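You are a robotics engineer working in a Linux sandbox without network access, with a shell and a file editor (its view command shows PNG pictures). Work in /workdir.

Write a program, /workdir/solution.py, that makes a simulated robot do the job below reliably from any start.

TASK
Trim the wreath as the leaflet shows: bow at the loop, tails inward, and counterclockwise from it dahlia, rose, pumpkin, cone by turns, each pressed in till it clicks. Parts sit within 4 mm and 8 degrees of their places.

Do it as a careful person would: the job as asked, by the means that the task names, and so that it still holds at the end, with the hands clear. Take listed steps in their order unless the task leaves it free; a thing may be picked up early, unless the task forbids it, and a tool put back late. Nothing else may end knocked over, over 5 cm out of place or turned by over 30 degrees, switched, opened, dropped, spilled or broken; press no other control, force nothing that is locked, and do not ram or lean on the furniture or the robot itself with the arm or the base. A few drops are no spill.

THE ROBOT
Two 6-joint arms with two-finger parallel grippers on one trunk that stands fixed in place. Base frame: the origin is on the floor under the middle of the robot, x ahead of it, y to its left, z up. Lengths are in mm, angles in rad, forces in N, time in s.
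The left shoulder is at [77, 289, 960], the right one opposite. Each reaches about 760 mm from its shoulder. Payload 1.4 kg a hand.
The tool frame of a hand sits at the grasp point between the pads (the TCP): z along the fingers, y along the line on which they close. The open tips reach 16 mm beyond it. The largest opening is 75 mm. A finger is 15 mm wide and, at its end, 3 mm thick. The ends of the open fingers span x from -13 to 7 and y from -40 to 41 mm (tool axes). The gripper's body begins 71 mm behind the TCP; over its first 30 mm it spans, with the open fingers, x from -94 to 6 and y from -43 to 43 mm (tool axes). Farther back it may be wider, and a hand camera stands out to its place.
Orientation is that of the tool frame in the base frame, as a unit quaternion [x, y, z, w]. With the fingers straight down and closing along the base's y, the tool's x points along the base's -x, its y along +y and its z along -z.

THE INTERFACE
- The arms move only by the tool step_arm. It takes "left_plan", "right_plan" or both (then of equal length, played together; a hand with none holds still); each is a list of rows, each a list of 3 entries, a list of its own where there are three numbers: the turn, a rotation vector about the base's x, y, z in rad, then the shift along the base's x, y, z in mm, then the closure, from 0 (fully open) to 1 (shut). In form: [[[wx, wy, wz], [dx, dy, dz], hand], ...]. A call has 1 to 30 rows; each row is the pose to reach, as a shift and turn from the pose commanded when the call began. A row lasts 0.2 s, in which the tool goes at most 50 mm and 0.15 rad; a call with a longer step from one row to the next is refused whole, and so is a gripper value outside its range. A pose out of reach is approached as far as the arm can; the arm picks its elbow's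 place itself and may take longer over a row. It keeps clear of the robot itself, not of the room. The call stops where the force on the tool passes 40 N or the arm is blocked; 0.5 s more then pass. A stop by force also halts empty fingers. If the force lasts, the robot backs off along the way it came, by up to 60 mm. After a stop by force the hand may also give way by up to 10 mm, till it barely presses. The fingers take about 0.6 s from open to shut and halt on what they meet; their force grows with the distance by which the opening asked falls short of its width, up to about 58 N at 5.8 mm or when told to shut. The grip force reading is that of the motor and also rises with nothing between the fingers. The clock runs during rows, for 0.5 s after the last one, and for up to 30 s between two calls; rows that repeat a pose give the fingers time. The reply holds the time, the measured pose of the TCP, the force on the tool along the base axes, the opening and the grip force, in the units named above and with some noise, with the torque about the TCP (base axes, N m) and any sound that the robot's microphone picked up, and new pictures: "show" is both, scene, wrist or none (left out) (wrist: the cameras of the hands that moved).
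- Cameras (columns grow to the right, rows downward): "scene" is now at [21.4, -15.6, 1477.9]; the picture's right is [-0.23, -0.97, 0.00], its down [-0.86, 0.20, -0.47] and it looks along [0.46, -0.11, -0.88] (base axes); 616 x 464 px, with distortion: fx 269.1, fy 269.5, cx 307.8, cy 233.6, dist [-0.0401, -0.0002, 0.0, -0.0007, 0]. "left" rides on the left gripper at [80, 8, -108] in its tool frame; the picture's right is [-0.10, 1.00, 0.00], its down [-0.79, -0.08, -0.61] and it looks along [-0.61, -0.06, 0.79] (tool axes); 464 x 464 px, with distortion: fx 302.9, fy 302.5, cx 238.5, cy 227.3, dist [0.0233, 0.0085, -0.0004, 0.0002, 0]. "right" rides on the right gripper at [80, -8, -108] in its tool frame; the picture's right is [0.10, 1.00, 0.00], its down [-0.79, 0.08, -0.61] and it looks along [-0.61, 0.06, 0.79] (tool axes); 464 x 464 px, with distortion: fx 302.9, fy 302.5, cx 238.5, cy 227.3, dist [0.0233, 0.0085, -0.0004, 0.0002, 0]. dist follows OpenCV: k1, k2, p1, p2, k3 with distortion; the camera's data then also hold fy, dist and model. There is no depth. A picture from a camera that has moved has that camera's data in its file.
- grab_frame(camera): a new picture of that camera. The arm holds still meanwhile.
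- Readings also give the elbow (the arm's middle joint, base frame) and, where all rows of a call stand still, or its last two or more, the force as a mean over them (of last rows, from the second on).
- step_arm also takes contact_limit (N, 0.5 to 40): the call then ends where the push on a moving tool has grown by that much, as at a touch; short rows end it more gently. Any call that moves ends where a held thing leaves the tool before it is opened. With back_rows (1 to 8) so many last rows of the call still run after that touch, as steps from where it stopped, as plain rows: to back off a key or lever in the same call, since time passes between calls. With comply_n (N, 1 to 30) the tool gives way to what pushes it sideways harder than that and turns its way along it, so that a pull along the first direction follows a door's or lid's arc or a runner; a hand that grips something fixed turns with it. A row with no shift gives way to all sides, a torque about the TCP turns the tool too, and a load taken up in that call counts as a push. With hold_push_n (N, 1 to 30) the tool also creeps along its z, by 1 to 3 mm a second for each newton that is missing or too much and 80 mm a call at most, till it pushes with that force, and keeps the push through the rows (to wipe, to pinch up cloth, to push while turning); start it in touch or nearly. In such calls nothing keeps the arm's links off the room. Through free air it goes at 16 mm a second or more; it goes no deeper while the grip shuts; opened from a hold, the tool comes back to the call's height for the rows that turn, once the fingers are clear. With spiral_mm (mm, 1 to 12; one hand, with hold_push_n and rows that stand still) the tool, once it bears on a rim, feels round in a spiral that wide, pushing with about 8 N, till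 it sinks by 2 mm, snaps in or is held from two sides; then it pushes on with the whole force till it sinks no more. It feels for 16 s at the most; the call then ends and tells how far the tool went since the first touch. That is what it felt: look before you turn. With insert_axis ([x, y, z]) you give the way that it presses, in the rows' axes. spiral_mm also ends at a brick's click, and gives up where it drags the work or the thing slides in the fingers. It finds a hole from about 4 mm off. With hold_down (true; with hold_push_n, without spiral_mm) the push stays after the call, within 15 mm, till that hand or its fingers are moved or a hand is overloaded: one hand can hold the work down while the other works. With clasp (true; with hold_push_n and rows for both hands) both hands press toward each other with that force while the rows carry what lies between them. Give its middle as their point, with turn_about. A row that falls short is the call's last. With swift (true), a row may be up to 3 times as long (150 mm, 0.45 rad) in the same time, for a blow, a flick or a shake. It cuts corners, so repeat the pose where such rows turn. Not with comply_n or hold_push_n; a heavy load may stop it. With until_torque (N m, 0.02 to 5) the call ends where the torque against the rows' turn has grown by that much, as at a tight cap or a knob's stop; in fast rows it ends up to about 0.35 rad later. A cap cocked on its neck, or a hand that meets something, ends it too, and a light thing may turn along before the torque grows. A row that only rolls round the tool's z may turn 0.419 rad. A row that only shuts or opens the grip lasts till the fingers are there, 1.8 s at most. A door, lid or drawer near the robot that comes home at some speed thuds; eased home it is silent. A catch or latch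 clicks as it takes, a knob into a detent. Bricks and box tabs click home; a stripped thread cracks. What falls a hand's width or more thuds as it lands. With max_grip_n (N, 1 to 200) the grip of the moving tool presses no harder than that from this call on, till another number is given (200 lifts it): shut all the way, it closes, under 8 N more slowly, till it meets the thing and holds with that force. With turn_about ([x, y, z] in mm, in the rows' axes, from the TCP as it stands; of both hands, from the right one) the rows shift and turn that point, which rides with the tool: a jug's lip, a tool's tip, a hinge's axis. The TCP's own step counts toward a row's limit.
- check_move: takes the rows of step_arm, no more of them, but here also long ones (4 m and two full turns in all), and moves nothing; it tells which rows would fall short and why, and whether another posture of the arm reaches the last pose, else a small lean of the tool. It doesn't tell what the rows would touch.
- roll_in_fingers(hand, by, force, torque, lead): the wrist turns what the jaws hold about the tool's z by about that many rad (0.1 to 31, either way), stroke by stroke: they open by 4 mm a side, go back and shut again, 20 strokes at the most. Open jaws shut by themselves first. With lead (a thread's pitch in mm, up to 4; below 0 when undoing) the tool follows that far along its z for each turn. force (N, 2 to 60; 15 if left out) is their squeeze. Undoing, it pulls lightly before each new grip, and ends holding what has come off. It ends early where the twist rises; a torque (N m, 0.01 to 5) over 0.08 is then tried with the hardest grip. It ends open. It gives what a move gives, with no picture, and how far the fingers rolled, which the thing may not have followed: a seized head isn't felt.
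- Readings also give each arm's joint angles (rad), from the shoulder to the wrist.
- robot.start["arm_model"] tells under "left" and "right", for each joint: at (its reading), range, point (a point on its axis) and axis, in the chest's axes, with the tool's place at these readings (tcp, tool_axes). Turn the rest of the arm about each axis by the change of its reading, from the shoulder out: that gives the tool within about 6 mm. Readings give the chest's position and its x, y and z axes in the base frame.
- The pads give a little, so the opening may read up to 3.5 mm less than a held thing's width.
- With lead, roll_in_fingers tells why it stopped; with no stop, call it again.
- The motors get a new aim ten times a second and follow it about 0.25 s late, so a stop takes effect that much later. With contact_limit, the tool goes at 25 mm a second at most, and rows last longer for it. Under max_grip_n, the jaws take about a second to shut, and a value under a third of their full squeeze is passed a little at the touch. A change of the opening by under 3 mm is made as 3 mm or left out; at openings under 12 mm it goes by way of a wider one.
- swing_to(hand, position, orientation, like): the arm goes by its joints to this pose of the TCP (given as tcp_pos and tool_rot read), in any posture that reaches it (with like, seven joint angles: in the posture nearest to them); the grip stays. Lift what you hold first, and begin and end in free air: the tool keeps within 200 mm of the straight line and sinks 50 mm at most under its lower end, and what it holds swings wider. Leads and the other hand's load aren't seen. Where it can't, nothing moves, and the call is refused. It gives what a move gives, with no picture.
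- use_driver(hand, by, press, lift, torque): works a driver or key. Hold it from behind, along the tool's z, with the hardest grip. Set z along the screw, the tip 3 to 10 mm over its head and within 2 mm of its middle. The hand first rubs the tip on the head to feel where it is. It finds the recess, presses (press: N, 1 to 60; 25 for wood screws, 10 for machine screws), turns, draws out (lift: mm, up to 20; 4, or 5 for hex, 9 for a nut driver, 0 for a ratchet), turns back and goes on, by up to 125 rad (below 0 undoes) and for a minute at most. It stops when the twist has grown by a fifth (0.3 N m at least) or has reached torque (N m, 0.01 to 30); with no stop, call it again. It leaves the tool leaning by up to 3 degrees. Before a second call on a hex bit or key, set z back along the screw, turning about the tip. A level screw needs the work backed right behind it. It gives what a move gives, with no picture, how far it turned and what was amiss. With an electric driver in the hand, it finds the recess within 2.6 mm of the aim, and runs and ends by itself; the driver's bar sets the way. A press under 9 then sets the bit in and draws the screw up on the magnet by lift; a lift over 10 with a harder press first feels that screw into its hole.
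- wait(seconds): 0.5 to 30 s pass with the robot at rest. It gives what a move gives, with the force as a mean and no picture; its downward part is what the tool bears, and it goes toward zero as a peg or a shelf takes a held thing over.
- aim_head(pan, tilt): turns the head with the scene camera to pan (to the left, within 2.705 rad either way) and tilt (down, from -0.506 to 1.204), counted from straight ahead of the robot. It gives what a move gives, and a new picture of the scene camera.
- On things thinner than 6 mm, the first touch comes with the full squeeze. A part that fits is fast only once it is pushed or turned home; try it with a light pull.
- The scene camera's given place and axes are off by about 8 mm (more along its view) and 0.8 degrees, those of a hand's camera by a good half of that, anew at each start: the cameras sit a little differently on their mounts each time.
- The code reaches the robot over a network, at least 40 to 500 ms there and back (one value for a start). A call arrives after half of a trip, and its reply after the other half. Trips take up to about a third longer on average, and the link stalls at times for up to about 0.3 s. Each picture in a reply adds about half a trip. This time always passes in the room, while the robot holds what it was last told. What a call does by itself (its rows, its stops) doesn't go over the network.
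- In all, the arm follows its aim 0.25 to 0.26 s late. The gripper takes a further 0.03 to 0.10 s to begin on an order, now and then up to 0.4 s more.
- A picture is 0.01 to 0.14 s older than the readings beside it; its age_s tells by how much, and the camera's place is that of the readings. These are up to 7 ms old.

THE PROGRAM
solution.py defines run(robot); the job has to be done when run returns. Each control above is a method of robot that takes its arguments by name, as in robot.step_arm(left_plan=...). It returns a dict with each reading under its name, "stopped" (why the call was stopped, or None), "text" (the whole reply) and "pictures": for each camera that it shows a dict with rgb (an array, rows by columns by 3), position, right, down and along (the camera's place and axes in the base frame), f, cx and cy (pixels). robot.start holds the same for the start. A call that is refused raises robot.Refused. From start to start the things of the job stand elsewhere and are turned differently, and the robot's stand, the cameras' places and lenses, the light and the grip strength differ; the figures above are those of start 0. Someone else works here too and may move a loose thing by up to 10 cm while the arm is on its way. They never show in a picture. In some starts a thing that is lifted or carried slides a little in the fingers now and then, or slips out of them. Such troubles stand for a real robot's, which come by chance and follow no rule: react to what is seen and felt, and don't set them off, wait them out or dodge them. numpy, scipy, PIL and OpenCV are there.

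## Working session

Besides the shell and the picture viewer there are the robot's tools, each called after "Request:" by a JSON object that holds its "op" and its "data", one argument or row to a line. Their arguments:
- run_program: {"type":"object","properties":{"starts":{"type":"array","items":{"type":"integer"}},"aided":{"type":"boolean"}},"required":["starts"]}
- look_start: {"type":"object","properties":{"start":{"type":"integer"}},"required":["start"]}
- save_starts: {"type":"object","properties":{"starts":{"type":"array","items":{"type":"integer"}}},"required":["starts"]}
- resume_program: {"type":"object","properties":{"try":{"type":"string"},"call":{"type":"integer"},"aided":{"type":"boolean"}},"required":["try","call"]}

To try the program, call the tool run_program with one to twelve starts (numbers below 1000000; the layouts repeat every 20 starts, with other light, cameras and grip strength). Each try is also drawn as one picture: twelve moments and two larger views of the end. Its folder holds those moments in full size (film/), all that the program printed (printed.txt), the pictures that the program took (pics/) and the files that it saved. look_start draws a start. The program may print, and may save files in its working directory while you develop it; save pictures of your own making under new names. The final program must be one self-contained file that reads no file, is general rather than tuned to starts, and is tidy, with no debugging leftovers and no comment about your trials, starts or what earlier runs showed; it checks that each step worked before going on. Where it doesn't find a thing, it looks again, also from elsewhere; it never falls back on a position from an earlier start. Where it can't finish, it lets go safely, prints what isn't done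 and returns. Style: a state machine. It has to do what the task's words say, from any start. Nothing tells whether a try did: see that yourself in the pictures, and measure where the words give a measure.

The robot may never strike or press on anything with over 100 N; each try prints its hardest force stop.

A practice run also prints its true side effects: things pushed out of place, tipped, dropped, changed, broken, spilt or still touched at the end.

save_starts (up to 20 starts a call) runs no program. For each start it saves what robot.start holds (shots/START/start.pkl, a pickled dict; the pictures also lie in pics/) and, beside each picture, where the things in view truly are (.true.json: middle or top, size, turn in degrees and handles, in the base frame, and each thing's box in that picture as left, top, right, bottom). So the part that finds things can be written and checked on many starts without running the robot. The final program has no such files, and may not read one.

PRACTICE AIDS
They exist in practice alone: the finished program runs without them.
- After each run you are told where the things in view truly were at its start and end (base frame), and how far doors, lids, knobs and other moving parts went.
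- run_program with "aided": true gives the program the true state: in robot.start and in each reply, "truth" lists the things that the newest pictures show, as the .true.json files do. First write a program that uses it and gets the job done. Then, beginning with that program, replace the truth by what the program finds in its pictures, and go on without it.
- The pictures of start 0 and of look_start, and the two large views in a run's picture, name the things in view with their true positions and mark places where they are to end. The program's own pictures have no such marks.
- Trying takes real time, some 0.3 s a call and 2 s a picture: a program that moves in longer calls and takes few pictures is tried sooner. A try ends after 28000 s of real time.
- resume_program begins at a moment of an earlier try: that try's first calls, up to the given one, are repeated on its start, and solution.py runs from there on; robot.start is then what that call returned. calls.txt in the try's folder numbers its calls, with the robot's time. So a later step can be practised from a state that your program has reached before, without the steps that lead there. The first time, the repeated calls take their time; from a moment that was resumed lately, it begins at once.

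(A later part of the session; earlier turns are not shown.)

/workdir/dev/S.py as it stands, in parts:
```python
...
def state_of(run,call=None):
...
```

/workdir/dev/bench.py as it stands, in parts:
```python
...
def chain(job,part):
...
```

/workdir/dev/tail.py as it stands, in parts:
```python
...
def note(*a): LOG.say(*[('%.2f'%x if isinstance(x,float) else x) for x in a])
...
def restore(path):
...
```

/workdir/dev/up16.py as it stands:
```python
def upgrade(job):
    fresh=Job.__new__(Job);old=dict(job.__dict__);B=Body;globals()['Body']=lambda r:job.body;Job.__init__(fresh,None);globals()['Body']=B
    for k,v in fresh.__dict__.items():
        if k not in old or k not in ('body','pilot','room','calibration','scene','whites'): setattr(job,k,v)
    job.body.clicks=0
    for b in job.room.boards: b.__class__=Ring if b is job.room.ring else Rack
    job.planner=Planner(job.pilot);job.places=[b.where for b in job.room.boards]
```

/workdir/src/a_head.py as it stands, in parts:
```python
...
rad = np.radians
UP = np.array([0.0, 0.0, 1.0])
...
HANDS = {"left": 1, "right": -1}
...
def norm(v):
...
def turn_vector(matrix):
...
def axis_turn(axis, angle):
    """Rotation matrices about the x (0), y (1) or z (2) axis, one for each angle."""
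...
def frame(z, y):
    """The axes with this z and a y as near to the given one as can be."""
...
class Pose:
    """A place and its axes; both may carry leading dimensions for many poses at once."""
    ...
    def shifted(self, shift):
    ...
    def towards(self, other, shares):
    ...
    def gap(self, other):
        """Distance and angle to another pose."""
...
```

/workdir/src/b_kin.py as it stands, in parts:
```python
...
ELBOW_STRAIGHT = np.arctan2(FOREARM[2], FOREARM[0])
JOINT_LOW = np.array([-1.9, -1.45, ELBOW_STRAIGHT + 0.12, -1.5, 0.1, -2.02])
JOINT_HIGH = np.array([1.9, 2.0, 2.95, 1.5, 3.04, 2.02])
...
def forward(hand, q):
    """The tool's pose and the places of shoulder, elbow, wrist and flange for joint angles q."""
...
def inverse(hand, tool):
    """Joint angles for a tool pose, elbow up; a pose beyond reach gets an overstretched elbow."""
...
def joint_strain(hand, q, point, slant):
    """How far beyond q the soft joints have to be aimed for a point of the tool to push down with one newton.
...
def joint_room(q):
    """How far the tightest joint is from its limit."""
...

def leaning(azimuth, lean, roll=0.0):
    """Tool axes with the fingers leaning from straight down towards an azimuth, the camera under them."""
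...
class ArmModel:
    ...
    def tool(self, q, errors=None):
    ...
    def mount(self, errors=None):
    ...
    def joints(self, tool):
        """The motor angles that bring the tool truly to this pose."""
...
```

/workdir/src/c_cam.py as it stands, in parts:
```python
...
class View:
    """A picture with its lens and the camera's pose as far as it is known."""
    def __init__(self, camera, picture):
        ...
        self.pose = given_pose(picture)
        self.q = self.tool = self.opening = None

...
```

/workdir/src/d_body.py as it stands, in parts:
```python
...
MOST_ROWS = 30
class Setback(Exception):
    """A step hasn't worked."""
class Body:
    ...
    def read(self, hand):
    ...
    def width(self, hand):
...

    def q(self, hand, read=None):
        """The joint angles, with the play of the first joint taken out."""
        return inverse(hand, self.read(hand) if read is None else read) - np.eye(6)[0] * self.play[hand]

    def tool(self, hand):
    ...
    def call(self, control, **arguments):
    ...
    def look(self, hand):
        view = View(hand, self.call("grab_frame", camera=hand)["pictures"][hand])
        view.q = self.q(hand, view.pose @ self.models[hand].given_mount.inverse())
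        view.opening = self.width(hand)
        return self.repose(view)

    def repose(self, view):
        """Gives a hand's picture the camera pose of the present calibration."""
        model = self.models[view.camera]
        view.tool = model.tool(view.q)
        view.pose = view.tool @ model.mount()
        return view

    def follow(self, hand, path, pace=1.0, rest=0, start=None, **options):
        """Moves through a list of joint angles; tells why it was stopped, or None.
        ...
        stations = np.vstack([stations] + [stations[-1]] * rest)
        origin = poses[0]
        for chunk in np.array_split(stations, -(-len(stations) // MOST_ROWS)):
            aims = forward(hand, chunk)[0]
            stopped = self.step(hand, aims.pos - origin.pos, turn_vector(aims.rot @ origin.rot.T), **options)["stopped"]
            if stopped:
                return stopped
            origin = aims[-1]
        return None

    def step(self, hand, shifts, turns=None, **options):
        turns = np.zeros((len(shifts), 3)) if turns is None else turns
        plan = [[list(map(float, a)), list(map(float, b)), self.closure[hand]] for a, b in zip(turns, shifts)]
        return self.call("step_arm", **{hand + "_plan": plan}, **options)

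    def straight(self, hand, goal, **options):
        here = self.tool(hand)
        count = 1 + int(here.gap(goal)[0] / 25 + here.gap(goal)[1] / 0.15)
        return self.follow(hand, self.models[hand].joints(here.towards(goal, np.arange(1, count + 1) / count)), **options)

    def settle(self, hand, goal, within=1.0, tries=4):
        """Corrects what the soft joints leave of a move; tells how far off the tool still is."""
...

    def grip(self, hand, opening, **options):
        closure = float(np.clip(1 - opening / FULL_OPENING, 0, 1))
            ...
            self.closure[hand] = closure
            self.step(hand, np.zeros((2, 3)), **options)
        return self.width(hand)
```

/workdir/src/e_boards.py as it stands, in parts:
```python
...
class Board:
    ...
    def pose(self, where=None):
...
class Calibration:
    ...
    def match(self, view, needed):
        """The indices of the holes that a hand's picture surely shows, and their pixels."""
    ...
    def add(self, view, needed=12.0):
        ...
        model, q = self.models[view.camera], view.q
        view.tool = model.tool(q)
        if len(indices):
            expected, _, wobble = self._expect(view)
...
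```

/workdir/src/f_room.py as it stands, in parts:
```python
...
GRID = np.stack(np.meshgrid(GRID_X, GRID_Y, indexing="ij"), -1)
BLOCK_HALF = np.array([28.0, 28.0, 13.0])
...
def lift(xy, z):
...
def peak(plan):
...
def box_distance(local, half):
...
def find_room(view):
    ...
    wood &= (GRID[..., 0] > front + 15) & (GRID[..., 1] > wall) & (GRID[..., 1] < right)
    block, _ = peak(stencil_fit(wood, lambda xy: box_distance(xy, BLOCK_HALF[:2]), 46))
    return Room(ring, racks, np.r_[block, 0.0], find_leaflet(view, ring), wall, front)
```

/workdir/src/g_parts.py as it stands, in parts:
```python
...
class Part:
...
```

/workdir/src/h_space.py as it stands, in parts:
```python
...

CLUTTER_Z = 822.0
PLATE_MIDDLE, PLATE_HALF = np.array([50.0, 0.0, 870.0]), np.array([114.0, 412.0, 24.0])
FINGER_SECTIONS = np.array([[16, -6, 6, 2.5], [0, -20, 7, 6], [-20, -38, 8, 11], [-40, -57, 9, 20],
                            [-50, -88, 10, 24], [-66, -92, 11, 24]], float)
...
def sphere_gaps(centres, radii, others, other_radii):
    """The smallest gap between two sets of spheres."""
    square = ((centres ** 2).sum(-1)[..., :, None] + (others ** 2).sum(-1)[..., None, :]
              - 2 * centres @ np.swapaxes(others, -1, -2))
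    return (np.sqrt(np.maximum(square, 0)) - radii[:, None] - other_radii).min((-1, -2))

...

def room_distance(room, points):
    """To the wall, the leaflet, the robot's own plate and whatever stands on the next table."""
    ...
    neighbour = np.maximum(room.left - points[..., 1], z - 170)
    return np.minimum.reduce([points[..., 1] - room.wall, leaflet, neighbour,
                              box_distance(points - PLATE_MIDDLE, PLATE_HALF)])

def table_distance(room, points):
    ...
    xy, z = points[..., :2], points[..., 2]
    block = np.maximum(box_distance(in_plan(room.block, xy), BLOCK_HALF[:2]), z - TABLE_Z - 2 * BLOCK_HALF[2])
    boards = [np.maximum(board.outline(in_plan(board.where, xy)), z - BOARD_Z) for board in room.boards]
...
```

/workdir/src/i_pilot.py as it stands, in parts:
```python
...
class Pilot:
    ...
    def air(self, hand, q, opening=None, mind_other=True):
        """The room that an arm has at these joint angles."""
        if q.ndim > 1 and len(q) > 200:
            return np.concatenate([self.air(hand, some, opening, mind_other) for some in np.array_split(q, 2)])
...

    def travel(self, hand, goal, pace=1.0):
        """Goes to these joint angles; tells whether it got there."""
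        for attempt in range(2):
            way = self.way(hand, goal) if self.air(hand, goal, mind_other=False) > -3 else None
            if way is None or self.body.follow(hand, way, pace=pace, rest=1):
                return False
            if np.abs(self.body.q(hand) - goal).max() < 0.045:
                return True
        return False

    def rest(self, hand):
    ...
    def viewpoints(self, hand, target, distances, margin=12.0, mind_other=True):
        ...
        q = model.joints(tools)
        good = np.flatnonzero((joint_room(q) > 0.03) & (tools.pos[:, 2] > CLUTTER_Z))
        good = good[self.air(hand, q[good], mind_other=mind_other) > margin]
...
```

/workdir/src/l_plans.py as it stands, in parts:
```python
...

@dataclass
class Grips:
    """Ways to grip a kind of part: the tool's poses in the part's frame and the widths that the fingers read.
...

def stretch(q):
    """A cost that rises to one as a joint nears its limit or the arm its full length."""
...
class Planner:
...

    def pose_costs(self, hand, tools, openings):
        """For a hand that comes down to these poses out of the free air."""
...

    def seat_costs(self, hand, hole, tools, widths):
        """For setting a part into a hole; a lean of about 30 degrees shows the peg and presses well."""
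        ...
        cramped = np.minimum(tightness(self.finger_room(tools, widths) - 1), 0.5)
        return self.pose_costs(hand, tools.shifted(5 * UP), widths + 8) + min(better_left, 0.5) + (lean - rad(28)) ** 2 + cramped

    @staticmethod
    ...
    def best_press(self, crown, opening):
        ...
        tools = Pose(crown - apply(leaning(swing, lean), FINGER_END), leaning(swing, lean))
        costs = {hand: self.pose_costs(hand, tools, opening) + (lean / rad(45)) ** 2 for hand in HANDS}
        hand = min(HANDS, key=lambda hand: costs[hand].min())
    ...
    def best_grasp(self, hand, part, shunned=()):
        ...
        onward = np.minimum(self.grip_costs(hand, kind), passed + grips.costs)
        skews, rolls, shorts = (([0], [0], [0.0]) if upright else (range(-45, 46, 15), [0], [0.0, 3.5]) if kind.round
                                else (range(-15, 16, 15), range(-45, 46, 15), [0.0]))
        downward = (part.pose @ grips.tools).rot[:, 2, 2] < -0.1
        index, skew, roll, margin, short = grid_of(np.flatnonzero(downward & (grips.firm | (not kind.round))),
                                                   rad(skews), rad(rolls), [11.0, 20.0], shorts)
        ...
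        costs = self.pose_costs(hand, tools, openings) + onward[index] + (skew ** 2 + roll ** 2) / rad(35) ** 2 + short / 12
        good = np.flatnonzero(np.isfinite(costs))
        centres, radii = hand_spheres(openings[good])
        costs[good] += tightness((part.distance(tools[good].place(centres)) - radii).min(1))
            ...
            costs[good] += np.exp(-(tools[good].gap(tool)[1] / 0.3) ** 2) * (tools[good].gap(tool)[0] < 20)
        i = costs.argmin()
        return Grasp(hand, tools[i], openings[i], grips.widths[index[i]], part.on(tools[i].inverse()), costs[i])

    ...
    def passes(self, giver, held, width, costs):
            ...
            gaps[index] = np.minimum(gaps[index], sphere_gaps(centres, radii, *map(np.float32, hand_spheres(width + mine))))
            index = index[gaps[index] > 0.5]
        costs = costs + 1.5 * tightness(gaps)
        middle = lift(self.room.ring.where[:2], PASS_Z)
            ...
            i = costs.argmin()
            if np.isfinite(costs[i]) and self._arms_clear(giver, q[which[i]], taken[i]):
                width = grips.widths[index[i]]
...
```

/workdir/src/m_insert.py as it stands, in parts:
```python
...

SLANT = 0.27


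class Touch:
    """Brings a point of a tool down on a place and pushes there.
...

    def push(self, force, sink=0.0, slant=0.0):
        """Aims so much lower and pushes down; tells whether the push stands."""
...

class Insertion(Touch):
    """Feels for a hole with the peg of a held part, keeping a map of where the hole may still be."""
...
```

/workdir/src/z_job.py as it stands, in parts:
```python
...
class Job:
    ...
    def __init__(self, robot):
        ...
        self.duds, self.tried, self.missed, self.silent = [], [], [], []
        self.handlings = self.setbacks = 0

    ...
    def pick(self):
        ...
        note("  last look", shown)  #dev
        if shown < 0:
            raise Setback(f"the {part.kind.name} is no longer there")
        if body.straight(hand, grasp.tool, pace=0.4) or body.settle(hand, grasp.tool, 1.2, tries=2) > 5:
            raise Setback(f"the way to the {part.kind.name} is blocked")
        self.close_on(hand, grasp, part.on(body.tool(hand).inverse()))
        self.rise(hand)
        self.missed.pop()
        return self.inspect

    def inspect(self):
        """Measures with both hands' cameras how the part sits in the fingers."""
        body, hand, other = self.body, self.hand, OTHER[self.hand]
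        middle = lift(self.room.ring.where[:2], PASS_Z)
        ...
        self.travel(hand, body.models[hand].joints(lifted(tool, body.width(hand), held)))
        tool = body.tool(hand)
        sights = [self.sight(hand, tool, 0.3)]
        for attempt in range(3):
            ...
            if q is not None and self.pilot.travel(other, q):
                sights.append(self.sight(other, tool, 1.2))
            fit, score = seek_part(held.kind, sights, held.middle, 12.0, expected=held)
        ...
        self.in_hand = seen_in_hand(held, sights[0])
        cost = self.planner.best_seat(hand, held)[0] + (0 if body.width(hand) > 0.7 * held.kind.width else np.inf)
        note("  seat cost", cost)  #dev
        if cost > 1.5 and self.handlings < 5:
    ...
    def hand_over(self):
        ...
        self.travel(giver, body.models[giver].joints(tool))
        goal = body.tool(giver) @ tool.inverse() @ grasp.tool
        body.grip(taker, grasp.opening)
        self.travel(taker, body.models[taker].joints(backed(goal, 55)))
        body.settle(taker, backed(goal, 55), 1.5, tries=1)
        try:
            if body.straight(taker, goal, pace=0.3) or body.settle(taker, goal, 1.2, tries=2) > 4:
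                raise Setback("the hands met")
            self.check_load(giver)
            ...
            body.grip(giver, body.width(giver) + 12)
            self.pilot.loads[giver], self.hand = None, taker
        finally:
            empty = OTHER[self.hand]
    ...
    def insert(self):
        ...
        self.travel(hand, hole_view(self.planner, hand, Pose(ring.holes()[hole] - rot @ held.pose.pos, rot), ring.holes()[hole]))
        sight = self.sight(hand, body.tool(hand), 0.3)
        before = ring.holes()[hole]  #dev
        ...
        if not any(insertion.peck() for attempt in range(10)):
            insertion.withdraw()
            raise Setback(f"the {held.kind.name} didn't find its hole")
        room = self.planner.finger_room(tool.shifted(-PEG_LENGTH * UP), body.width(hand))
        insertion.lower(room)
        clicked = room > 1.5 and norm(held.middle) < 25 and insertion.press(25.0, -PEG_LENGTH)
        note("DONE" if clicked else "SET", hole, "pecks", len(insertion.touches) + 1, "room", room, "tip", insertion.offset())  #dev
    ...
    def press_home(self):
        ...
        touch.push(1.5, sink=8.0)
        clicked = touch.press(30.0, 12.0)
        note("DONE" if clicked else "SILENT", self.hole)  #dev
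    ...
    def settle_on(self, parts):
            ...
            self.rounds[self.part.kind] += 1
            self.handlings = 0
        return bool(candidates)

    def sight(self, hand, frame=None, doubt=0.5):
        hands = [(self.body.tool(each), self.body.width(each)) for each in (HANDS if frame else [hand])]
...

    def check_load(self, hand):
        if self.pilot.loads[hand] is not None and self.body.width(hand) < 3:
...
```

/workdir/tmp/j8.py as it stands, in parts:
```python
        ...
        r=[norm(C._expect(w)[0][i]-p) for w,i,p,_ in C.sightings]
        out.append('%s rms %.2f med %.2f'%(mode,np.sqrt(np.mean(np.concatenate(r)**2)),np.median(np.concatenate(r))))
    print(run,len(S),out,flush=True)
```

```bash
cd /workdir && sed -i "s/^        out.append/        if mode=='tcp' and len(sys.argv)==2: [print(w.call,w.camera,w.q,len(x),x.mean().round(2),x.max().round(2),i[x.argmax()]) for (w,i,_,_),x in zip(C.sightings,r)];print([(m.errors-m.PRIOR)\/m.SPREAD for m in models.values()])\n        out.append/" tmp/j8.py && python3 tmp/j8.py 021_start8
```

```text
5 left [ 0.84  0.53  1.33  1.02  1.79 -0.31] 15 1.19 1.52 5
8 left [ 0.44  1.09  0.5   1.33  1.07 -0.13] 14 3.55 8.15 4
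11 left [ 0.25  0.21  2.15  0.28  0.8  -1.95] 11 1.72 3.48 4
13 left [ 1.15  0.1   2.35 -0.03  2.11 -1.02] 13 1.02 2.09 0
15 left [ 0.58 -0.09  2.6  -0.24  1.46  1.48] 12 0.99 1.65 1
17 left [1.05 0.23 1.89 0.57 2.11 1.9 ] 13 1.43 2.21 15
19 left [1.   0.88 0.75 1.37 1.89 1.72] 18 1.38 3.4 9
21 left [ 0.33 -0.22  2.27  0.76  1.46 -0.82] 12 0.98 2.59 28
23 left [ 0.2   0.74  1.01  1.34  1.4  -1.79] 13 1.04 2.37 1
26 right [ 0.21  0.45  1.46  1.1   1.23 -0.71] 12 0.51 0.81 15
28 right [ 1.21  0.27  2.08  0.5   2.39 -0.38] 8 0.47 1.09 18
31 right [ 0.52  0.94  0.73  1.47  1.57 -1.89] 15 0.45 1.54 23
33 right [ 0.31 -0.24  2.44  0.32  1.23 -1.99] 11 0.26 0.56 1
35 right [0.91 0.93 0.86 1.42 2.25 1.15] 6 0.54 0.74 12
37 right [0.64 0.37 1.78 0.69 1.71 1.97] 11 0.32 0.73 0
39 right [ 0.33 -0.42  2.83 -0.14  1.4   1.45] 5 0.55 0.97 8
41 right [-0.22 -0.67  2.64  0.67  1.4  -1.36] 8 0.54 1.12 26
43 right [-0.25  0.62  1.24  1.23  1.24 -1.92] 11 0.46 1.33 26
[array([ 1.06,  4.56, -3.1 ,  1.59,  0.51,  0.92,  0.9 ,  0.5 , -1.45, -3.33, -2.85,  1.57,  1.58,  2.88,  3.12,  2.32, -1.23,  0.49,  0.21, -0.25, -0.88,  0.79, -0.29]), array([ 1.37,  0.75, -1.96, -0.67,  0.49, -0.38, -1.2 ,  0.13, -0.44,  1.16,  0.85, -0.82, -2.01,  0.14,  0.72,  0.27, -2.33,  0.12, -0.08,  0.08, -0.79, -0.81,  1.82])]
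021_start8 18 ['cam rms 1.82 med 0.85', 'tcp rms 1.50 med 0.74', 'joints rms 1.48 med 0.83', 'mix rms 1.48 med 0.77']
```

```bash
cd /workdir && cat > tmp/k1.py <<'E'
import sys;sys.path.insert(0,'/workdir/dev')
from S import *
import re
rows=[]
for d in sorted(glob.glob('/workdir/runs/021*')):
    T=open(d+'/dev.txt').read().split('\n');call=0;ins=None
    for l in T:
        m=re.match(r'   #(\d+)',l)
        if m: call=int(m.group(1))
        if l.startswith('INSPECT'): ins=call
        if l.startswith('SEAT'): pe=[]
        if l.startswith('PECK'): pe.append([float(x) for x in re.findall(r'-?[\d.]+',l)[:6]])
        if (l.startswith(('DONE','SET ')) and 'pecks' in l) or "didn't find its hole" in l:
            f=sorted(glob.glob(d+'/fits/%04d_*.pk'%ins))[-1]
            kind,S,a,k,fit,score,truth=restore(f)
            p=fit.part;J=np.hstack([np.cross(np.eye(3),p.pose.pos-p.middle).T,np.eye(3)]);A=p.pose.rot[:,:2].T@J
            w,v=np.linalg.eigh(A@fit.cover@A.T)
            lean=np.degrees(np.arctan2(-p.axis[0],-p.axis[2]))
            rows.append((np.sqrt(w[1]),np.sqrt(w[0]),kind.name,lean,len(S),len(pe),'FAIL' if 'find' in l else '',d[-7:],ins,p.pose.rot[:,:2]@v[:,1]))
for r in sorted(rows,key=lambda r:-r[0]): print('%.2f %.2f %-8s lean %4.0f views %d pecks %d %s %s #%d'%r[:-1],r[-1])
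E
python3 tmp/k1.py | awk 'NR<=45 || $9>3'
```

```text
1.72 0.90 cone     lean  -41 views 2 pecks 10 FAIL _start8 #697 [ 0.09 -0.99  0.13]
1.69 0.88 cone     lean  -39 views 2 pecks 10 FAIL _start8 #639 [-0.04 -1.    0.03]
1.62 0.88 cone     lean  -44 views 2 pecks 10 FAIL _start8 #810 [-0.02 -1.   -0.03]
1.55 0.94 cone     lean  -42 views 2 pecks 10 FAIL _start1 #805 [-0.41  0.86 -0.31]
1.53 0.94 cone     lean  -42 views 2 pecks 10 FAIL _start1 #747 [-0.38  0.87 -0.31]
1.51 0.95 cone     lean  -41 views 2 pecks 10 FAIL _start1 #914 [-0.44  0.84 -0.31]
1.47 0.94 cone     lean  -43 views 2 pecks 10 FAIL _start1 #859 [-0.39  0.86 -0.32]
1.41 0.92 cone     lean  -40 views 2 pecks 10 FAIL _start1 #641 [ 0.32 -0.92  0.21]
1.41 0.70 cone     lean  -42 views 3 pecks 10 FAIL _start8 #753 [ 0.04 -1.    0.02]
1.33 0.90 cone     lean  -40 views 2 pecks 10 FAIL _start1 #692 [ 0.31 -0.93  0.21]
1.24 0.72 cone     lean  -37 views 3 pecks 10 FAIL _start1 #589 [ 0.42 -0.89  0.19]
1.16 0.35 dahlia   lean   48 views 2 pecks 1  start10 #59 [ 0.68 -0.03 -0.74]
1.16 0.36 dahlia   lean   45 views 2 pecks 1  start13 #175 [ 0.7  -0.05 -0.71]
1.15 0.57 pumpkin  lean  -22 views 2 pecks 2  start10 #406 [ 0.16 -0.98 -0.08]
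1.12 0.35 dahlia   lean   47 views 2 pecks 1  start14 #133 [ 0.69 -0.06 -0.72]
1.10 0.36 dahlia   lean   43 views 2 pecks 3  start14 #170 [ 0.72  0.1  -0.69]
1.08 0.36 dahlia   lean   47 views 2 pecks 1  _start1 #178 [ 0.69 -0.03 -0.73]
1.08 0.35 dahlia   lean   55 views 2 pecks 1  _start3 #232 [-0.57  0.03  0.82]
1.06 0.37 rose     lean   51 views 2 pecks 1  start13 #364 [ 0.63  0.03 -0.78]
1.06 0.37 rose     lean   47 views 2 pecks 1  _start3 #268 [ 0.67  0.09 -0.74]
1.05 0.37 rose     lean   52 views 2 pecks 3  _start8 #376 [ 0.61  0.11 -0.78]
1.05 0.35 cone     lean   61 views 2 pecks 1  start14 #948 [-0.48 -0.07  0.88]
1.05 0.36 rose     lean   52 views 2 pecks 1  start10 #322 [-0.61 -0.06  0.79]
1.05 0.37 rose     lean   44 views 2 pecks 1  start10 #208 [ 0.72  0.03 -0.7 ]
1.04 0.36 dahlia   lean   52 views 2 pecks 2  start10 #165 [ 0.61  0.07 -0.79]
1.04 0.35 cone     lean   59 views 2 pecks 1  _start8 #975 [ 0.52  0.08 -0.85]
1.04 0.35 dahlia   lean   52 views 2 pecks 1  _start3 #162 [ 0.62 -0.04 -0.79]
1.04 0.34 cone     lean   62 views 2 pecks 1  _start1 #1187 [ 0.46  0.01 -0.89]
1.03 0.35 cone     lean   55 views 2 pecks 10 FAIL _start3 #897 [ 0.56  0.05 -0.83]
1.03 0.38 dahlia   lean   27 views 2 pecks 10  _start3 #58 [-0.88  0.11  0.46]
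1.03 0.36 rose     lean   41 views 2 pecks 3  _start1 #237 [ 0.75  0.07 -0.66]
1.03 0.36 dahlia   lean   47 views 2 pecks 1  _start1 #62 [ 0.68  0.01 -0.73]
1.03 0.35 dahlia   lean   53 views 2 pecks 1  _start8 #133 [ 0.58 -0.08 -0.81]
1.03 0.36 cone     lean   61 views 2 pecks 1  _start3 #953 [ 0.47  0.08 -0.88]
1.03 0.38 dahlia   lean   45 views 2 pecks 4  _start8 #220 [ 0.71  0.08 -0.7 ]
1.02 0.35 cone     lean   58 views 2 pecks 2  _start3 #854 [ 0.55  0.08 -0.83]
1.02 0.38 rose     lean   32 views 2 pecks 1  _start1 #280 [ 0.84  0.15 -0.52]
1.01 0.39 rose     lean   41 views 2 pecks 1  _start8 #306 [ 0.75  0.08 -0.66]
1.01 0.38 rose     lean   41 views 2 pecks 1  start13 #224 [ 0.75  0.02 -0.66]
1.01 0.59 pumpkin  lean  -11 views 2 pecks 1  start13 #466 [ 0.37 -0.88  0.29]
1.00 0.34 pumpkin  lean   48 views 2 pecks 1  start10 #447 [ 0.67 -0.06 -0.74]
0.99 0.32 bow      lean   44 views 2 pecks 1  _start1 #1262 [ 0.72  0.   -0.69]
0.99 0.39 dahlia   lean   27 views 2 pecks 1  start10 #92 [-0.88  0.13  0.45]
0.99 0.37 dahlia   lean   27 views 2 pecks 1  _start1 #142 [-0.88 -0.15  0.45]
0.99 0.36 dahlia   lean   35 views 2 pecks 2  start13 #66 [ 0.8  -0.16 -0.57]
0.98 0.35 cone     lean   46 views 2 pecks 6  start10 #615 [ 0.69  0.09 -0.72]
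0.87 0.37 cone     lean   28 views 2 pecks 5  _start1 #1066 [-0.88 -0.04  0.48]
0.85 0.35 pumpkin  lean   44 views 2 pecks 8  start14 #585 [ 0.72  0.03 -0.69]
0.82 0.34 pumpkin  lean   30 views 2 pecks 8  start14 #373 [-0.86  0.08  0.5 ]
0.78 0.34 pumpkin  lean   55 views 2 pecks 4  start13 #598 [ 0.58 -0.09 -0.81]
```

```bash
cd /workdir && cp -r src tmp/src_021 && python3 - <<'E'
import re
def sub(f,a,b,n=1):
    s=open('src/'+f).read();assert s.count(a)>=1,(f,a);assert n is None or s.count(a)==n,(f,a,s.count(a));open('src/'+f,'w').write(s.replace(a,b))

# kinematics
sub('b_kin.py','ELBOW_STRAIGHT + 0.12','ELBOW_STRAIGHT + 0.22')

# body
sub('d_body.py','''    def q(self, hand, read=None):
        """The joint angles, with the play of the first joint taken out."""
        return inverse(hand, self.read(hand) if read is None else read) - np.eye(6)[0] * self.play[hand]
''','''    def q(self, hand):
        """The joint angles, with the play of the first joint taken out."""
        return inverse(hand, self.read(hand)) - np.eye(6)[0] * self.play[hand]
''')
sub('d_body.py','''        view = View(hand, self.call("grab_frame", camera=hand)["pictures"][hand])
        view.q = self.q(hand, view.pose @ self.models[hand].given_mount.inverse())
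        view.opening = self.width(hand)
        return self.repose(view)
''','''        """A picture of a hand's camera, taken once the arm has stopped creeping."""
        for attempt in range(5):
            before = self.read(hand)
            self.call("wait", seconds=0.5)
            if before.gap(self.read(hand))[0] < 0.6:
                break
        view = View(hand, self.call("grab_frame", camera=hand)["pictures"][hand])
        view.q = self.q(hand)
        return self.repose(view)
''')
sub('c_cam.py','self.q = self.tool = self.opening = None','self.q = None')
sub('d_body.py','''        view.tool = model.tool(view.q)
        view.pose = view.tool @ model.mount()
''','''        view.pose = model.tool(view.q) @ model.mount()
''')
sub('e_boards.py','''        view.tool = model.tool(q)
''','')
sub('d_body.py','''        origin = poses[0]
        for chunk in np.array_split(stations, -(-len(stations) // MOST_ROWS)):
            aims = forward(hand, chunk)[0]
            stopped = self.step(hand, aims.pos - origin.pos, turn_vector(aims.rot @ origin.rot.T), **options)["stopped"]
            if stopped:
                return stopped
            origin = aims[-1]
        return None

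    def step(self, hand, shifts, turns=None, **options):
        turns = np.zeros((len(shifts), 3)) if turns is None else turns
        plan = [[list(map(float, a)), list(map(float, b)), self.closure[hand]] for a, b in zip(turns, shifts)]
        return self.call("step_arm", **{hand + "_plan": plan}, **options)

    def straight(self, hand, goal, **options):
        here = self.tool(hand)
        count = 1 + int(here.gap(goal)[0] / 25 + here.gap(goal)[1] / 0.15)
        return self.follow(hand, self.models[hand].joints(here.towards(goal, np.arange(1, count + 1) / count)), **options)
''','''        origin = path[0]
        for chunk in np.array_split(stations, -(-len(stations) // MOST_ROWS)):
            stopped = self.step(hand, origin, chunk)
            if stopped:
                return stopped
            origin = chunk[-1]
        return None

    def step(self, hand, origin, stations):
        """One call with these joint angles as its rows, counted from an origin; tells why it was stopped, or None."""
        aims, origin = forward(hand, stations)[0], forward(hand, origin)[0]
        turns, shifts = turn_vector(aims.rot @ origin.rot.T), aims.pos - origin.pos
        plan = [[a, b, self.closure[hand]] for a, b in zip(turns.tolist(), shifts.tolist())]
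        return self.call("step_arm", **{hand + "_plan": plan})["stopped"]

    def straight(self, hand, goal, pace):
        """Moves the tool along a line, as far as the arm reaches; tells why it was stopped, or None."""
        here = self.tool(hand)
        count = 1 + int(here.gap(goal)[0] / 25 + here.gap(goal)[1] / 0.15)
        path = self.models[hand].joints(here.towards(goal, np.arange(1, count + 1) / count))
        return self.follow(hand, np.clip(path, JOINT_LOW - 0.03, JOINT_HIGH + 0.03), pace)
''')
sub('d_body.py','start=None, **options):','start=None):')
sub('d_body.py','''    def grip(self, hand, opening, **options):''','''    def grip(self, hand, opening):''')
sub('d_body.py','''            self.step(hand, np.zeros((2, 3)), **options)''','''            self.step(hand, self.q(hand), np.array([self.q(hand)] * 2))''')

# space
sub('h_space.py','PLATE_MIDDLE, PLATE_HALF = np.array([50.0, 0.0, 870.0]), np.array([114.0, 412.0, 24.0])',
    'PLATE_MIDDLE, PLATE_HALF = np.array([50.0, 0.0, 750.0]), np.array([122.0, 412.0, 144.0])')
sub('h_space.py','''    """The smallest gap between two sets of spheres."""
''','''    """The smallest gap between two sets of spheres."""
    if centres.ndim > others.ndim and len(centres) > BATCH:
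        return np.concatenate([sphere_gaps(some, radii, others, other_radii) for some in np.array_split(centres, 2)])
''')
sub('h_space.py','CLUTTER_Z = 822.0\n','CLUTTER_Z = 822.0\nBATCH = 100\n')
sub('i_pilot.py','''        if q.ndim > 1 and len(q) > 200:''','''        if q.ndim > 1 and len(q) > 4 * BATCH:''')
sub('h_space.py','''    block = np.maximum(box_distance(in_plan(room.block, xy), BLOCK_HALF[:2]), z''','''    block = np.maximum(box_distance(in_plan(room.block, xy), BLOCK_HALF[:2] + 3), z''')
sub('f_room.py','''    block, _ = peak(stencil_fit(wood, lambda xy: box_distance(xy, BLOCK_HALF[:2]), 46))''',
 '''    block, _ = peak(stencil_fit(wood, lambda xy: box_distance(xy, BLOCK_HALF[:2]), 46) * (GRID[..., 1] < right - 30))''')

# pilot
sub('i_pilot.py','''        for attempt in range(2):
            way = self.way(hand, goal) if self.air(hand, goal, mind_other=False) > -3 else None
            if way is None or self.body.follow(hand, way, pace=pace, rest=1):
                return False
            if np.abs(self.body.q(hand) - goal).max() < 0.045:
                return True
        return False
''','''        if joint_room(goal) < -0.03 or self.air(hand, goal, mind_other=False) < -3:
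            return False
        for attempt in range(2):
            way = self.way(hand, goal)
            if way is None or self.body.follow(hand, way, rest=1):
                return False
            shift, swing = self.body.tool(hand).gap(self.body.models[hand].tool(goal))
            if shift < 14 and swing < 0.08:
                return True
        return False
''')
sub('i_pilot.py','def travel(self, hand, goal, pace=1.0):','def travel(self, hand, goal):')
sub('i_pilot.py','good = np.flatnonzero((joint_room(q) > 0.03) & (tools.pos[:, 2] > CLUTTER_Z))','good = np.flatnonzero((joint_room(q) > 0.03) & (stretch(q) < 0.75) & (tools.pos[:, 2] > CLUTTER_Z))')
s=open('src/l_plans.py').read();i=s.index('def stretch');j=s.index('@dataclass\nclass Grasp');st=s[i:j];open('src/l_plans.py','w').write(s[:i]+s[j:])
sub('b_kin.py','def leaning(',st+'def leaning(')
E
grep -n "view.tool\|\.opening\b" src/*.py dev/tail.py | head -20
```

```text
src/z_job.py:120:        note("GRASP", hand, "cost", grasp.cost, grasp.tool.pos, "z", grasp.tool.rot[:, 2] * 10, "open", grasp.opening, "axis in hand", grasp.held.axis * 10)  #dev
src/z_job.py:125:        body.grip(hand, grasp.opening)
src/z_job.py:126:        self.travel(hand, body.models[hand].joints(lifted(grasp.tool, grasp.opening)))
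src/z_job.py:176:        body.grip(taker, grasp.opening)
src/z_job.py:371:            self.body.grip(hand, grasp.opening)
```

```bash
cd /workdir && cat > tmp/ed.py <<'E'
def sub(f,a,b,n=1):
    s=open('/workdir/src/'+f).read();assert s.count(a)>=1,(f,a);assert n is None or s.count(a)==n,(f,a,s.count(a));open('/workdir/src/'+f,'w').write(s.replace(a,b))
def between(f,a,b,new):
    s=open('/workdir/src/'+f).read();i=s.index(a);j=s.index(b,i) if b else len(s);open('/workdir/src/'+f,'w').write(s[:i]+new+s[j:])
E
python3 - <<'E'
import sys;sys.path.insert(0,'tmp')
from ed import *
sub('i_pilot.py','''        for attempt in range(2):
            way = self.way(hand, goal)''','''        for within in (12.0, 25.0):
            way = self.way(hand, goal)''')
sub('i_pilot.py','if shift < 14 and swing < 0.08:','if shift < within and swing < 0.09:')

between('l_plans.py','    def pose_costs','    def seat_costs','''    def pose_costs(self, hand, tools, openings, rise=100.0):
        """For a hand that comes down to these poses and rises from them."""
        costs, openings = np.full(len(tools.pos), np.inf), np.broadcast_to(openings, len(tools.pos))
        good = np.flatnonzero((tools.rot[:, 2, 2] < -0.4) & (np.abs(tools.rot[:, 2, 1]) < 0.55))
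        good = good[joint_room(self.body.models[hand].joints(tools[good])) > 0]
        for some in np.array_split(good, 1 + len(good) // (8 * BATCH)):
            kept, costs[some[kept]] = self._reached_costs(hand, tools[some], openings[some], rise)
        return costs

    def _reached_costs(self, hand, tools, openings, rise):
        """The indices of the poses that are clear of all fixed things, and their costs."""
        model, good, costs = self.body.models[hand], np.arange(len(openings)), np.zeros(len(openings))
        for height in (rise, 0.0):
            q = model.joints(tools[good].shifted(height * way_up(tools[good])))
            centres, radii = arm_spheres(model, q, openings[good])
            fixed = np.minimum(room_distance(self.room, centres), np.inf if height else table_distance(self.room, centres))
            fixed = np.minimum((fixed - radii).min(1), own_arm_gap(hand, q, centres, radii))
            costs[good] = np.maximum(costs[good], tightness(fixed) + stretch(q))
            good, centres = (values[(fixed > -1) & (joint_room(q) > 0)] for values in (good, centres))
        swept = centres[:, None] + way_up(tools[good])[:, None, None] * np.array([0.0, 12.0, 26.0])[:, None, None]
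        placed, loose = ((parts_distance(parts, swept) - radii).min((1, 2)) for parts in (self.placed(), self.loose))
        return good, costs[good] + tightness(placed) + tightness(0.6 * loose + 2)

''')
sub('l_plans.py','''            kept, costs[some[kept]] = self._reached_costs(hand, tools[some], openings[some], rise)
''','''            kept, values = self._reached_costs(hand, tools[some], openings[some], rise)
            costs[some[kept]] = values
''')
sub('l_plans.py','''        return self.pose_costs(hand, tools.shifted(5 * UP), widths + 8) + min(better_left, 0.5) + (lean - rad(28)) ** 2 + cramped
''','''        awkward = (lean - rad(28)) ** 2 + 1.5 * soft(-lean - rad(12), rad(20))
        return self.pose_costs(hand, tools.shifted(5 * UP), widths + 8, 92.0) + min(better_left, 0.5) + awkward + cramped
''')
sub('l_plans.py','self.pose_costs(hand, tools, opening) + (lean / rad(45)) ** 2','self.pose_costs(hand, tools, opening, 60.0) + (lean / rad(45)) ** 2')
sub('l_plans.py','''(range(-45, 46, 15), [0], [0.0, 3.5])''','''(range(-45, 46, 15), [0], [0.0, 3.5])''')
sub('l_plans.py','''np.flatnonzero(downward & (grips.firm | (not kind.round))),''','''np.flatnonzero(downward & (grips.firm | (not upright))),''')
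sub('l_plans.py','''        good = np.flatnonzero(np.isfinite(costs))
        centres''','''        good = np.argsort(costs)[:min(np.isfinite(costs).sum(), 30 * BATCH)]
        centres''')
sub('l_plans.py','''        i = costs.argmin()
        return Grasp(hand, tools[i]''','''        i = good[costs[good].argmin()] if len(good) else 0
        return Grasp(hand, tools[i]''')
sub('l_plans.py','''            index = index[gaps[index] > 0.5]
        costs = costs + 1.5 * tightness(gaps)''','''            index = index[gaps[index] > 3.5]
        costs = costs + tightness(gaps - 3)''')
sub('l_plans.py','''if np.isfinite(costs[i]) and self._arms_clear(giver, q[which[i]], taken[i]):''','''if np.isfinite(costs[i]) and all(self._arms_clear(giver, q[which[i]], each[i]) for each in (taken, before)):''')

between('m_insert.py','SLANT = 0.27','class Touch','MOST_LAG = 240.0\n\n\n')
between('m_insert.py','    def push(','class Insertion','''    def push(self, force, sink):
        """Aims so much lower and pushes down lightly."""
        q, (*xy, height) = self.body.q(self.hand), self.offset()
        lower = q + self.joints(xy, height - sink) - self.joints(xy, height)
        aim = lower + force * joint_strain(self.hand, q, self.point, 0.0)
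        stopped = self.body.follow(self.hand, [lower, aim], pace=0.12 + force / 100, rest=1, start=self.aim)
        self.aim = None if stopped else aim

    def stroke(self, force, slants):
        """A hard push with the least of these slants that the arm can give.

        It eases off within the same call, as a call that ends far from its aim counts as a blocked arm.
        """
        q = self.body.q(self.hand)
        start = q if self.aim is None else self.aim
        forces, slants = grid_of(force * np.linspace(1, 0.5, 11), slants)
        aims = q + np.array([f * joint_strain(self.hand, q, self.point, slant) for f, slant in zip(forces, slants)])
        lags, swings = forward(self.hand, q)[0].gap(forward(self.hand, aims)[0])
        centres, radii = arm_spheres(self.body.models[self.hand], aims, self.body.width(self.hand))
        clear = np.minimum((plate_distance(centres) - radii).min(1), own_arm_gap(self.hand, aims, centres, radii)) > -5
        best = ((lags < MOST_LAG) & (swings < 1.2) & (joint_room(aims) > -0.05) & clear).argmax()
        shares = np.r_[np.arange(1, 13) / 12, 1, 1, np.arange(9, -1, -1) / 10]
        stopped = self.body.step(self.hand, start, start + np.outer(shares, aims[best] - start))
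        note("PRESS", forces[best], "slant", slants[best], "lag", lags[best], self.offset(), self.body.force(self.hand))  #dev
        self.aim = None if stopped else start

    def press(self, forces, slants, height):
        """Pushes harder and harder, then goes to a height; tells whether something clicked."""
        clicks, start = self.body.clicks, self.offset()
        for force in forces:
            self.stroke(force, slants)
            if self.body.clicks > clicks or self.aim is None or norm((self.offset() - start)[:2]) > 8:
                break
        self.go(self.joints(start[:2], height), pace=0.5)
        return self.body.clicks > clicks


''')
sub('h_space.py','''def room_distance(room, points):''','''def plate_distance(points):
    """To the robot's own plate and the space under it."""
    return box_distance(points - PLATE_MIDDLE, PLATE_HALF)


def room_distance(room, points):''')
sub('h_space.py','''leaflet, neighbour,
                              box_distance(points - PLATE_MIDDLE, PLATE_HALF)])''','''leaflet, neighbour, plate_distance(points)])''')

Z='z_job.py'
sub(Z,'insertion.press(25.0, -PEG_LENGTH)','insertion.press([22.0, 28.0], [0.15, 0.27], -PEG_LENGTH)')
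sub(Z,'touch.press(30.0, 12.0)','touch.press([22.0, 29.0], [0.0, 0.07, 0.14], 12.0)')
between(Z,'    def sight(','    def check_load','''    def sight(self, hand, holder=None):
        """A look with a hand's camera at the table, or at what a hand holds."""
        view = self.body.look(hand)
        hands = [(self.body.tool(each), self.body.width(each)) for each in (HANDS if holder else [hand])]
        if holder is None:
            return Sight(view, self.whites[hand], hands)
        return Sight(view, self.whites[hand], hands, self.body.tool(holder), 0.3 if holder == hand else 1.2)

    def seek_on_table(self, part, sights):
        seat = seated(self.room.ring, 0)
        expected = seat if part.kind is BOW and norm(part.middle - seat.middle) < 45 else None
        return seek_part(part.kind, sights, lift(part.middle[:2], 774.0), [24.0, 24.0, 21.0], self.planner.sockets(), expected)

''')
sub(Z,'''        tool = body.tool(hand)
        sights = [self.sight(hand, tool, 0.3)]''','''        sights = [self.sight(hand, hand)]''')
sub(Z,'self.sight(other, tool, 1.2)','self.sight(other, hand)')
sub(Z,'self.sight(hand, body.tool(hand), 0.3)','self.sight(hand, hand)')
sub(Z,'''        if shown < 0:
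''','''        if shown < 0 and sum(same_place(part, other) for other in self.tried) < 2:
''')
sub(Z,'''        self.close_on(hand, grasp, part.on(body.tool(hand).inverse()))
        self.rise(hand)
''','''        self.close_on(hand, grasp, part.on(body.tool(hand).inverse()))
        start = body.tool(hand)
        if body.straight(hand, start.shifted(28 * UP), pace=0.4) or body.tool(hand).pos[2] < start.pos[2] + 12:
            body.straight(hand, start, pace=0.4)
            self.release(hand)
            raise Setback(f"the {part.kind.name} is stuck")
        self.rise(hand)
''')
sub(Z,'''        cost = self.planner.best_seat(hand, held)[0] + (0 if body.width(hand) > 0.7 * held.kind.width else np.inf)
''','''        firm = body.width(hand) > 0.7 * held.kind.width
        cost = self.planner.best_seat(hand, held)[0] + 1.5 * self.misses if firm else np.inf
''')
sub(Z,'''            insertion.withdraw()
''','''            insertion.withdraw()
            self.misses += 1
''')
sub(Z,'''            self.pilot.loads[giver], self.hand = None, taker
''','''            self.pilot.loads[giver], self.hand, self.misses = None, taker, 0
''')
sub(Z,'''            self.handlings = 0
''','''            self.handlings = self.misses = 0
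''')
sub(Z,'self.handlings = self.setbacks = 0','self.handlings = self.misses = self.setbacks = 0')
sub(Z,'''            if body.straight(taker, goal, pace=0.3) or body.settle(taker, goal, 1.2, tries=2) > 4:
                raise''','''            stopped = body.straight(taker, goal, pace=0.3) or body.settle(taker, goal, 1.2, tries=3) > 4
            note("  giver pushed", body.tool(giver).gap(giving)[0])  #dev
            if stopped or body.tool(giver).gap(giving)[0] > 5:
                raise''')
sub(Z,'''        goal = body.tool(giver) @ tool.inverse() @ grasp.tool
        body.grip(taker, grasp.opening)
        self.travel(taker, body.models[taker].joints(backed(goal, 55)))
        body.settle(taker, backed(goal, 55), 1.5, tries=1)
''','''        body.grip(taker, grasp.opening)
        self.travel(taker, body.models[taker].joints(backed(body.tool(giver) @ tool.inverse() @ grasp.tool, 55)))
        giving = body.tool(giver)
        goal = giving @ tool.inverse() @ grasp.tool
        body.settle(taker, backed(goal, 55), 1.5, tries=1)
''')
E
cat dev/up16.py; sed -i "s/^def upgrade(job):/def upgrade(job):/" dev/up16.py; python3 dev/build.py dev && echo ok
```

```text
def upgrade(job):
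    fresh=Job.__new__(Job);old=dict(job.__dict__);B=Body;globals()['Body']=lambda r:job.body;Job.__init__(fresh,None);globals()['Body']=B
    for k,v in fresh.__dict__.items():
        if k not in old or k not in ('body','pilot','room','calibration','scene','whites'): setattr(job,k,v)
    job.body.clicks=0
    for b in job.room.boards: b.__class__=Ring if b is job.room.ring else Rack
    job.planner=Planner(job.pilot);job.places=[b.where for b in job.room.boards]
ok
```

```bash
cd /workdir && python3 - <<'E'
import sys;sys.path.insert(0,'tmp')
from ed import *
sub('m_insert.py','''        best = ((lags < MOST_LAG) & (swings < 1.2) & (joint_room(aims) > -0.05) & clear).argmax()
''','''        best = np.r_[((lags < MOST_LAG) & (swings < 1.2) & (joint_room(aims) > -0.05) & clear)[:-1], True].argmax()
''')
E
cat > tmp/c9.py <<'E'
import sys;sys.path.insert(0,'/workdir/dev')
sys.argv=sys.argv[:1]
exec(open('/workdir/dev/bench.py').read())
for run,call in (('021_start14',432),('021_start10',564),('021_start14',439),('021_start1',1026),('021_start3',547),('021_start3',398),('021_start1',573),('021_start8',627),('021_start8',1150),('021_start13',494),('021_start14',751),('021_start14',1041)):
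    job=state_of(run,call);print(run,call,job.part.kind.name,job.part.middle,chain(job,job.part),'mb',resource.getrusage(0).ru_maxrss>>10,flush=True)
E
python3 tmp/c9.py
```

```text
mb 183
021_start14 432 pumpkin [ 429.05 -415.42  757.2 ] ('Grinf w41 FAIL', 9) mb 183
021_start10 564 cone [ 552.84 -379.97  759.07] ('Gr2.4 w15 P0.2 w41 seat 0.0 (3s)', np.int64(1)) mb 183
021_start14 439 pumpkin [211.08 288.55 760.36] ('Gl1.7 w41 P0.4 w41 seat 0.1 (3s)', np.int64(1)) mb 183
021_start1 1026 cone [ 263.06 -233.24  760.93] ('Gr1.4 w41 P0.4 w41 seat 0.2 (3s)', np.int64(1)) mb 183
021_start3 547 pumpkin [213.28 264.86 757.99] ('Gl2.0 w15 P0.3 w41 seat 0.2 (4s)', np.int64(1)) mb 183
021_start3 398 rose [367.49 386.2  750.08] ('Gl1.5 w15 P0.1 w38 seat 0.1 (8s)', np.int64(1)) mb 183
021_start1 573 cone [ 707.79 -360.01  766.  ] ('Gr0.2 w41 seat 0.1 (1s)', np.int64(0)) mb 183
021_start8 627 cone [ 638.36 -448.31  757.4 ] ('Gr1.4 w41 P1.4 w41 P0.2 w41 seat 0.1 (5s)', np.int64(2)) mb 183
021_start8 1150 bow [ 457.87 -525.16  767.32] ('Gr5.3 w21 P1.2 w53 seat 1.0 (1s)', np.int64(1)) mb 183
021_start13 494 pumpkin [ 576.84 -213.76  760.97] ('Gr1.6 w41 P1.6 w15 P0.3 w41 seat 0.2 (5s)', np.int64(2)) mb 183
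021_start14 751 cone [ 345.32 -292.16  761.03] ('Gr1.3 w41 P1.5 w41 P0.3 w41 seat 0.1 (6s)', np.int64(2)) mb 183
021_start14 1041 bow [ 324.78 -384.03  768.82] ('Gr2.7 w37 P3.1 w15 P1.8 w53 seat 1.2 (2s)', np.int64(2)) mb 183
```

```bash
cd /workdir && cat > tmp/c8.py <<'E'
import sys;sys.path.insert(0,'/workdir/dev')
from S import *
job=state_of('021_start14',432);p=job.part;print(p.axis,p.pose.pos,p.middle,job.room.wall,job.room.block)
pl=job.planner;g=grips_of(p.kind);p=Part(p.kind,Pose(p.pose.pos,frame(p.axis,np.cross(UP,p.axis))))
for hand in HANDS:
  for firm in (True,False):
    index,skew=grid_of(np.flatnonzero(g.firm==firm),rad(np.arange(-45,46,15)))
    t=p.pose@g.tools[index];t=backed(Pose(backed(t,-6.).pos,axis_turn(2,skew)@t.rot),6.)
    m=job.body.models[hand];q=m.joints(t)
    ok=np.flatnonzero((joint_room(q)>0)&(t.rot[:,2,2]<-0.2))
    if not len(ok): continue
    c,r=arm_spheres(m,q[ok],g.widths[index[ok]]+11)
    d1=(room_distance(job.room,c)-r);d2=(table_distance(job.room,c)-r);d=np.minimum(d1.min(1),d2.min(1))
    for i in np.argsort(-d)[:6]:
        print(hand,firm,'d %.1f room %.1f (#%d) table %.1f (#%d)'%(d[i],d1[i].min(),d1[i].argmin(),d2[i].min(),d2[i].argmin()),'z',t.rot[ok[i],:,2],'y',t.rot[ok[i],:,1],'skew',np.degrees(skew[ok[i]]),q[ok[i]])
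print(len(FINGER),len(PALM))
E
python3 tmp/c8.py; python3 tmp/show.py 021_start14 2 1.3 426 428 430 432
```

```text
[-0.81  0.27  0.52] [ 457.35 -424.92  738.93] [ 429.05 -415.42  757.2 ] -436.0 [ 436. -330.    0.]
right True d -4.5 room -4.2 (#41) table -4.5 (#98) z [ 0.34 -0.73 -0.59] y [ 0.84  0.52 -0.15] skew -45.0 [-0.05  0.55  2.36 -0.42  2.37  0.57]
right True d -5.3 room -5.3 (#41) table -1.5 (#98) z [ 0.33 -0.74 -0.59] y [ 0.76  0.58 -0.29] skew -45.0 [-0.04  0.58  2.32 -0.37  2.4   0.43]
right True d -5.4 room -5.4 (#41) table -1.7 (#2) z [ 0.28 -0.7  -0.65] y [ 0.76  0.58 -0.29] skew -45.0 [-0.06  0.57  2.25 -0.2   2.34  0.48]
right True d -6.1 room -6.1 (#41) table -5.0 (#2) z [ 0.26 -0.72 -0.64] y [ 0.66  0.62 -0.43] skew -45.0 [-0.04  0.61  2.19 -0.14  2.38  0.35]
right True d -6.2 room -6.2 (#41) table -5.2 (#2) z [ 0.2  -0.69 -0.7 ] y [ 0.66  0.62 -0.43] skew -45.0 [-0.06  0.62  2.11  0.02  2.33  0.4 ]
right True d -6.2 room -6.2 (#98) table -6.2 (#29) z [ 0.16 -0.43 -0.89] y [-0.62  0.66 -0.43] skew 45.0 [-0.06  0.65  2.02  0.21  2.02 -0.89]
right False d -3.6 room -3.6 (#43) table -3.3 (#0) z [-0.31 -0.35 -0.88] y [-0.52  0.84 -0.15] skew 45.0 [-0.11  1.14  1.13  1.12  1.98 -0.63]
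right False d -3.8 room -3.8 (#43) table -3.6 (#0) z [-0.38 -0.38 -0.84] y [-0.52  0.84 -0.15] skew 45.0 [-0.1   1.24  0.97  1.26  2.02 -0.58]
right False d -4.1 room -4.1 (#43) table -3.8 (#0) z [-0.45 -0.42 -0.79] y [-0.52  0.84 -0.15] skew 45.0 [-0.09  1.37  0.77  1.43  2.05 -0.53]
right False d -5.2 room -3.0 (#43) table -5.2 (#0) z [-0.34 -0.42 -0.84] y [-0.36  0.89 -0.29] skew 29.999999999999996 [-0.1   1.2   1.04  1.18  2.05 -0.39]
right False d -5.2 room -2.8 (#43) table -5.2 (#0) z [-0.22 -0.49 -0.84] y [-0.58  0.76 -0.29] skew 45.0 [-0.06  1.06  1.33  0.93  2.11 -0.63]
right False d -5.5 room -3.1 (#43) table -5.5 (#0) z [-0.41 -0.43 -0.8 ] y [-0.36  0.89 -0.29] skew 29.999999999999996 [-0.1   1.33  0.83  1.36  2.07 -0.34]
41 20
```

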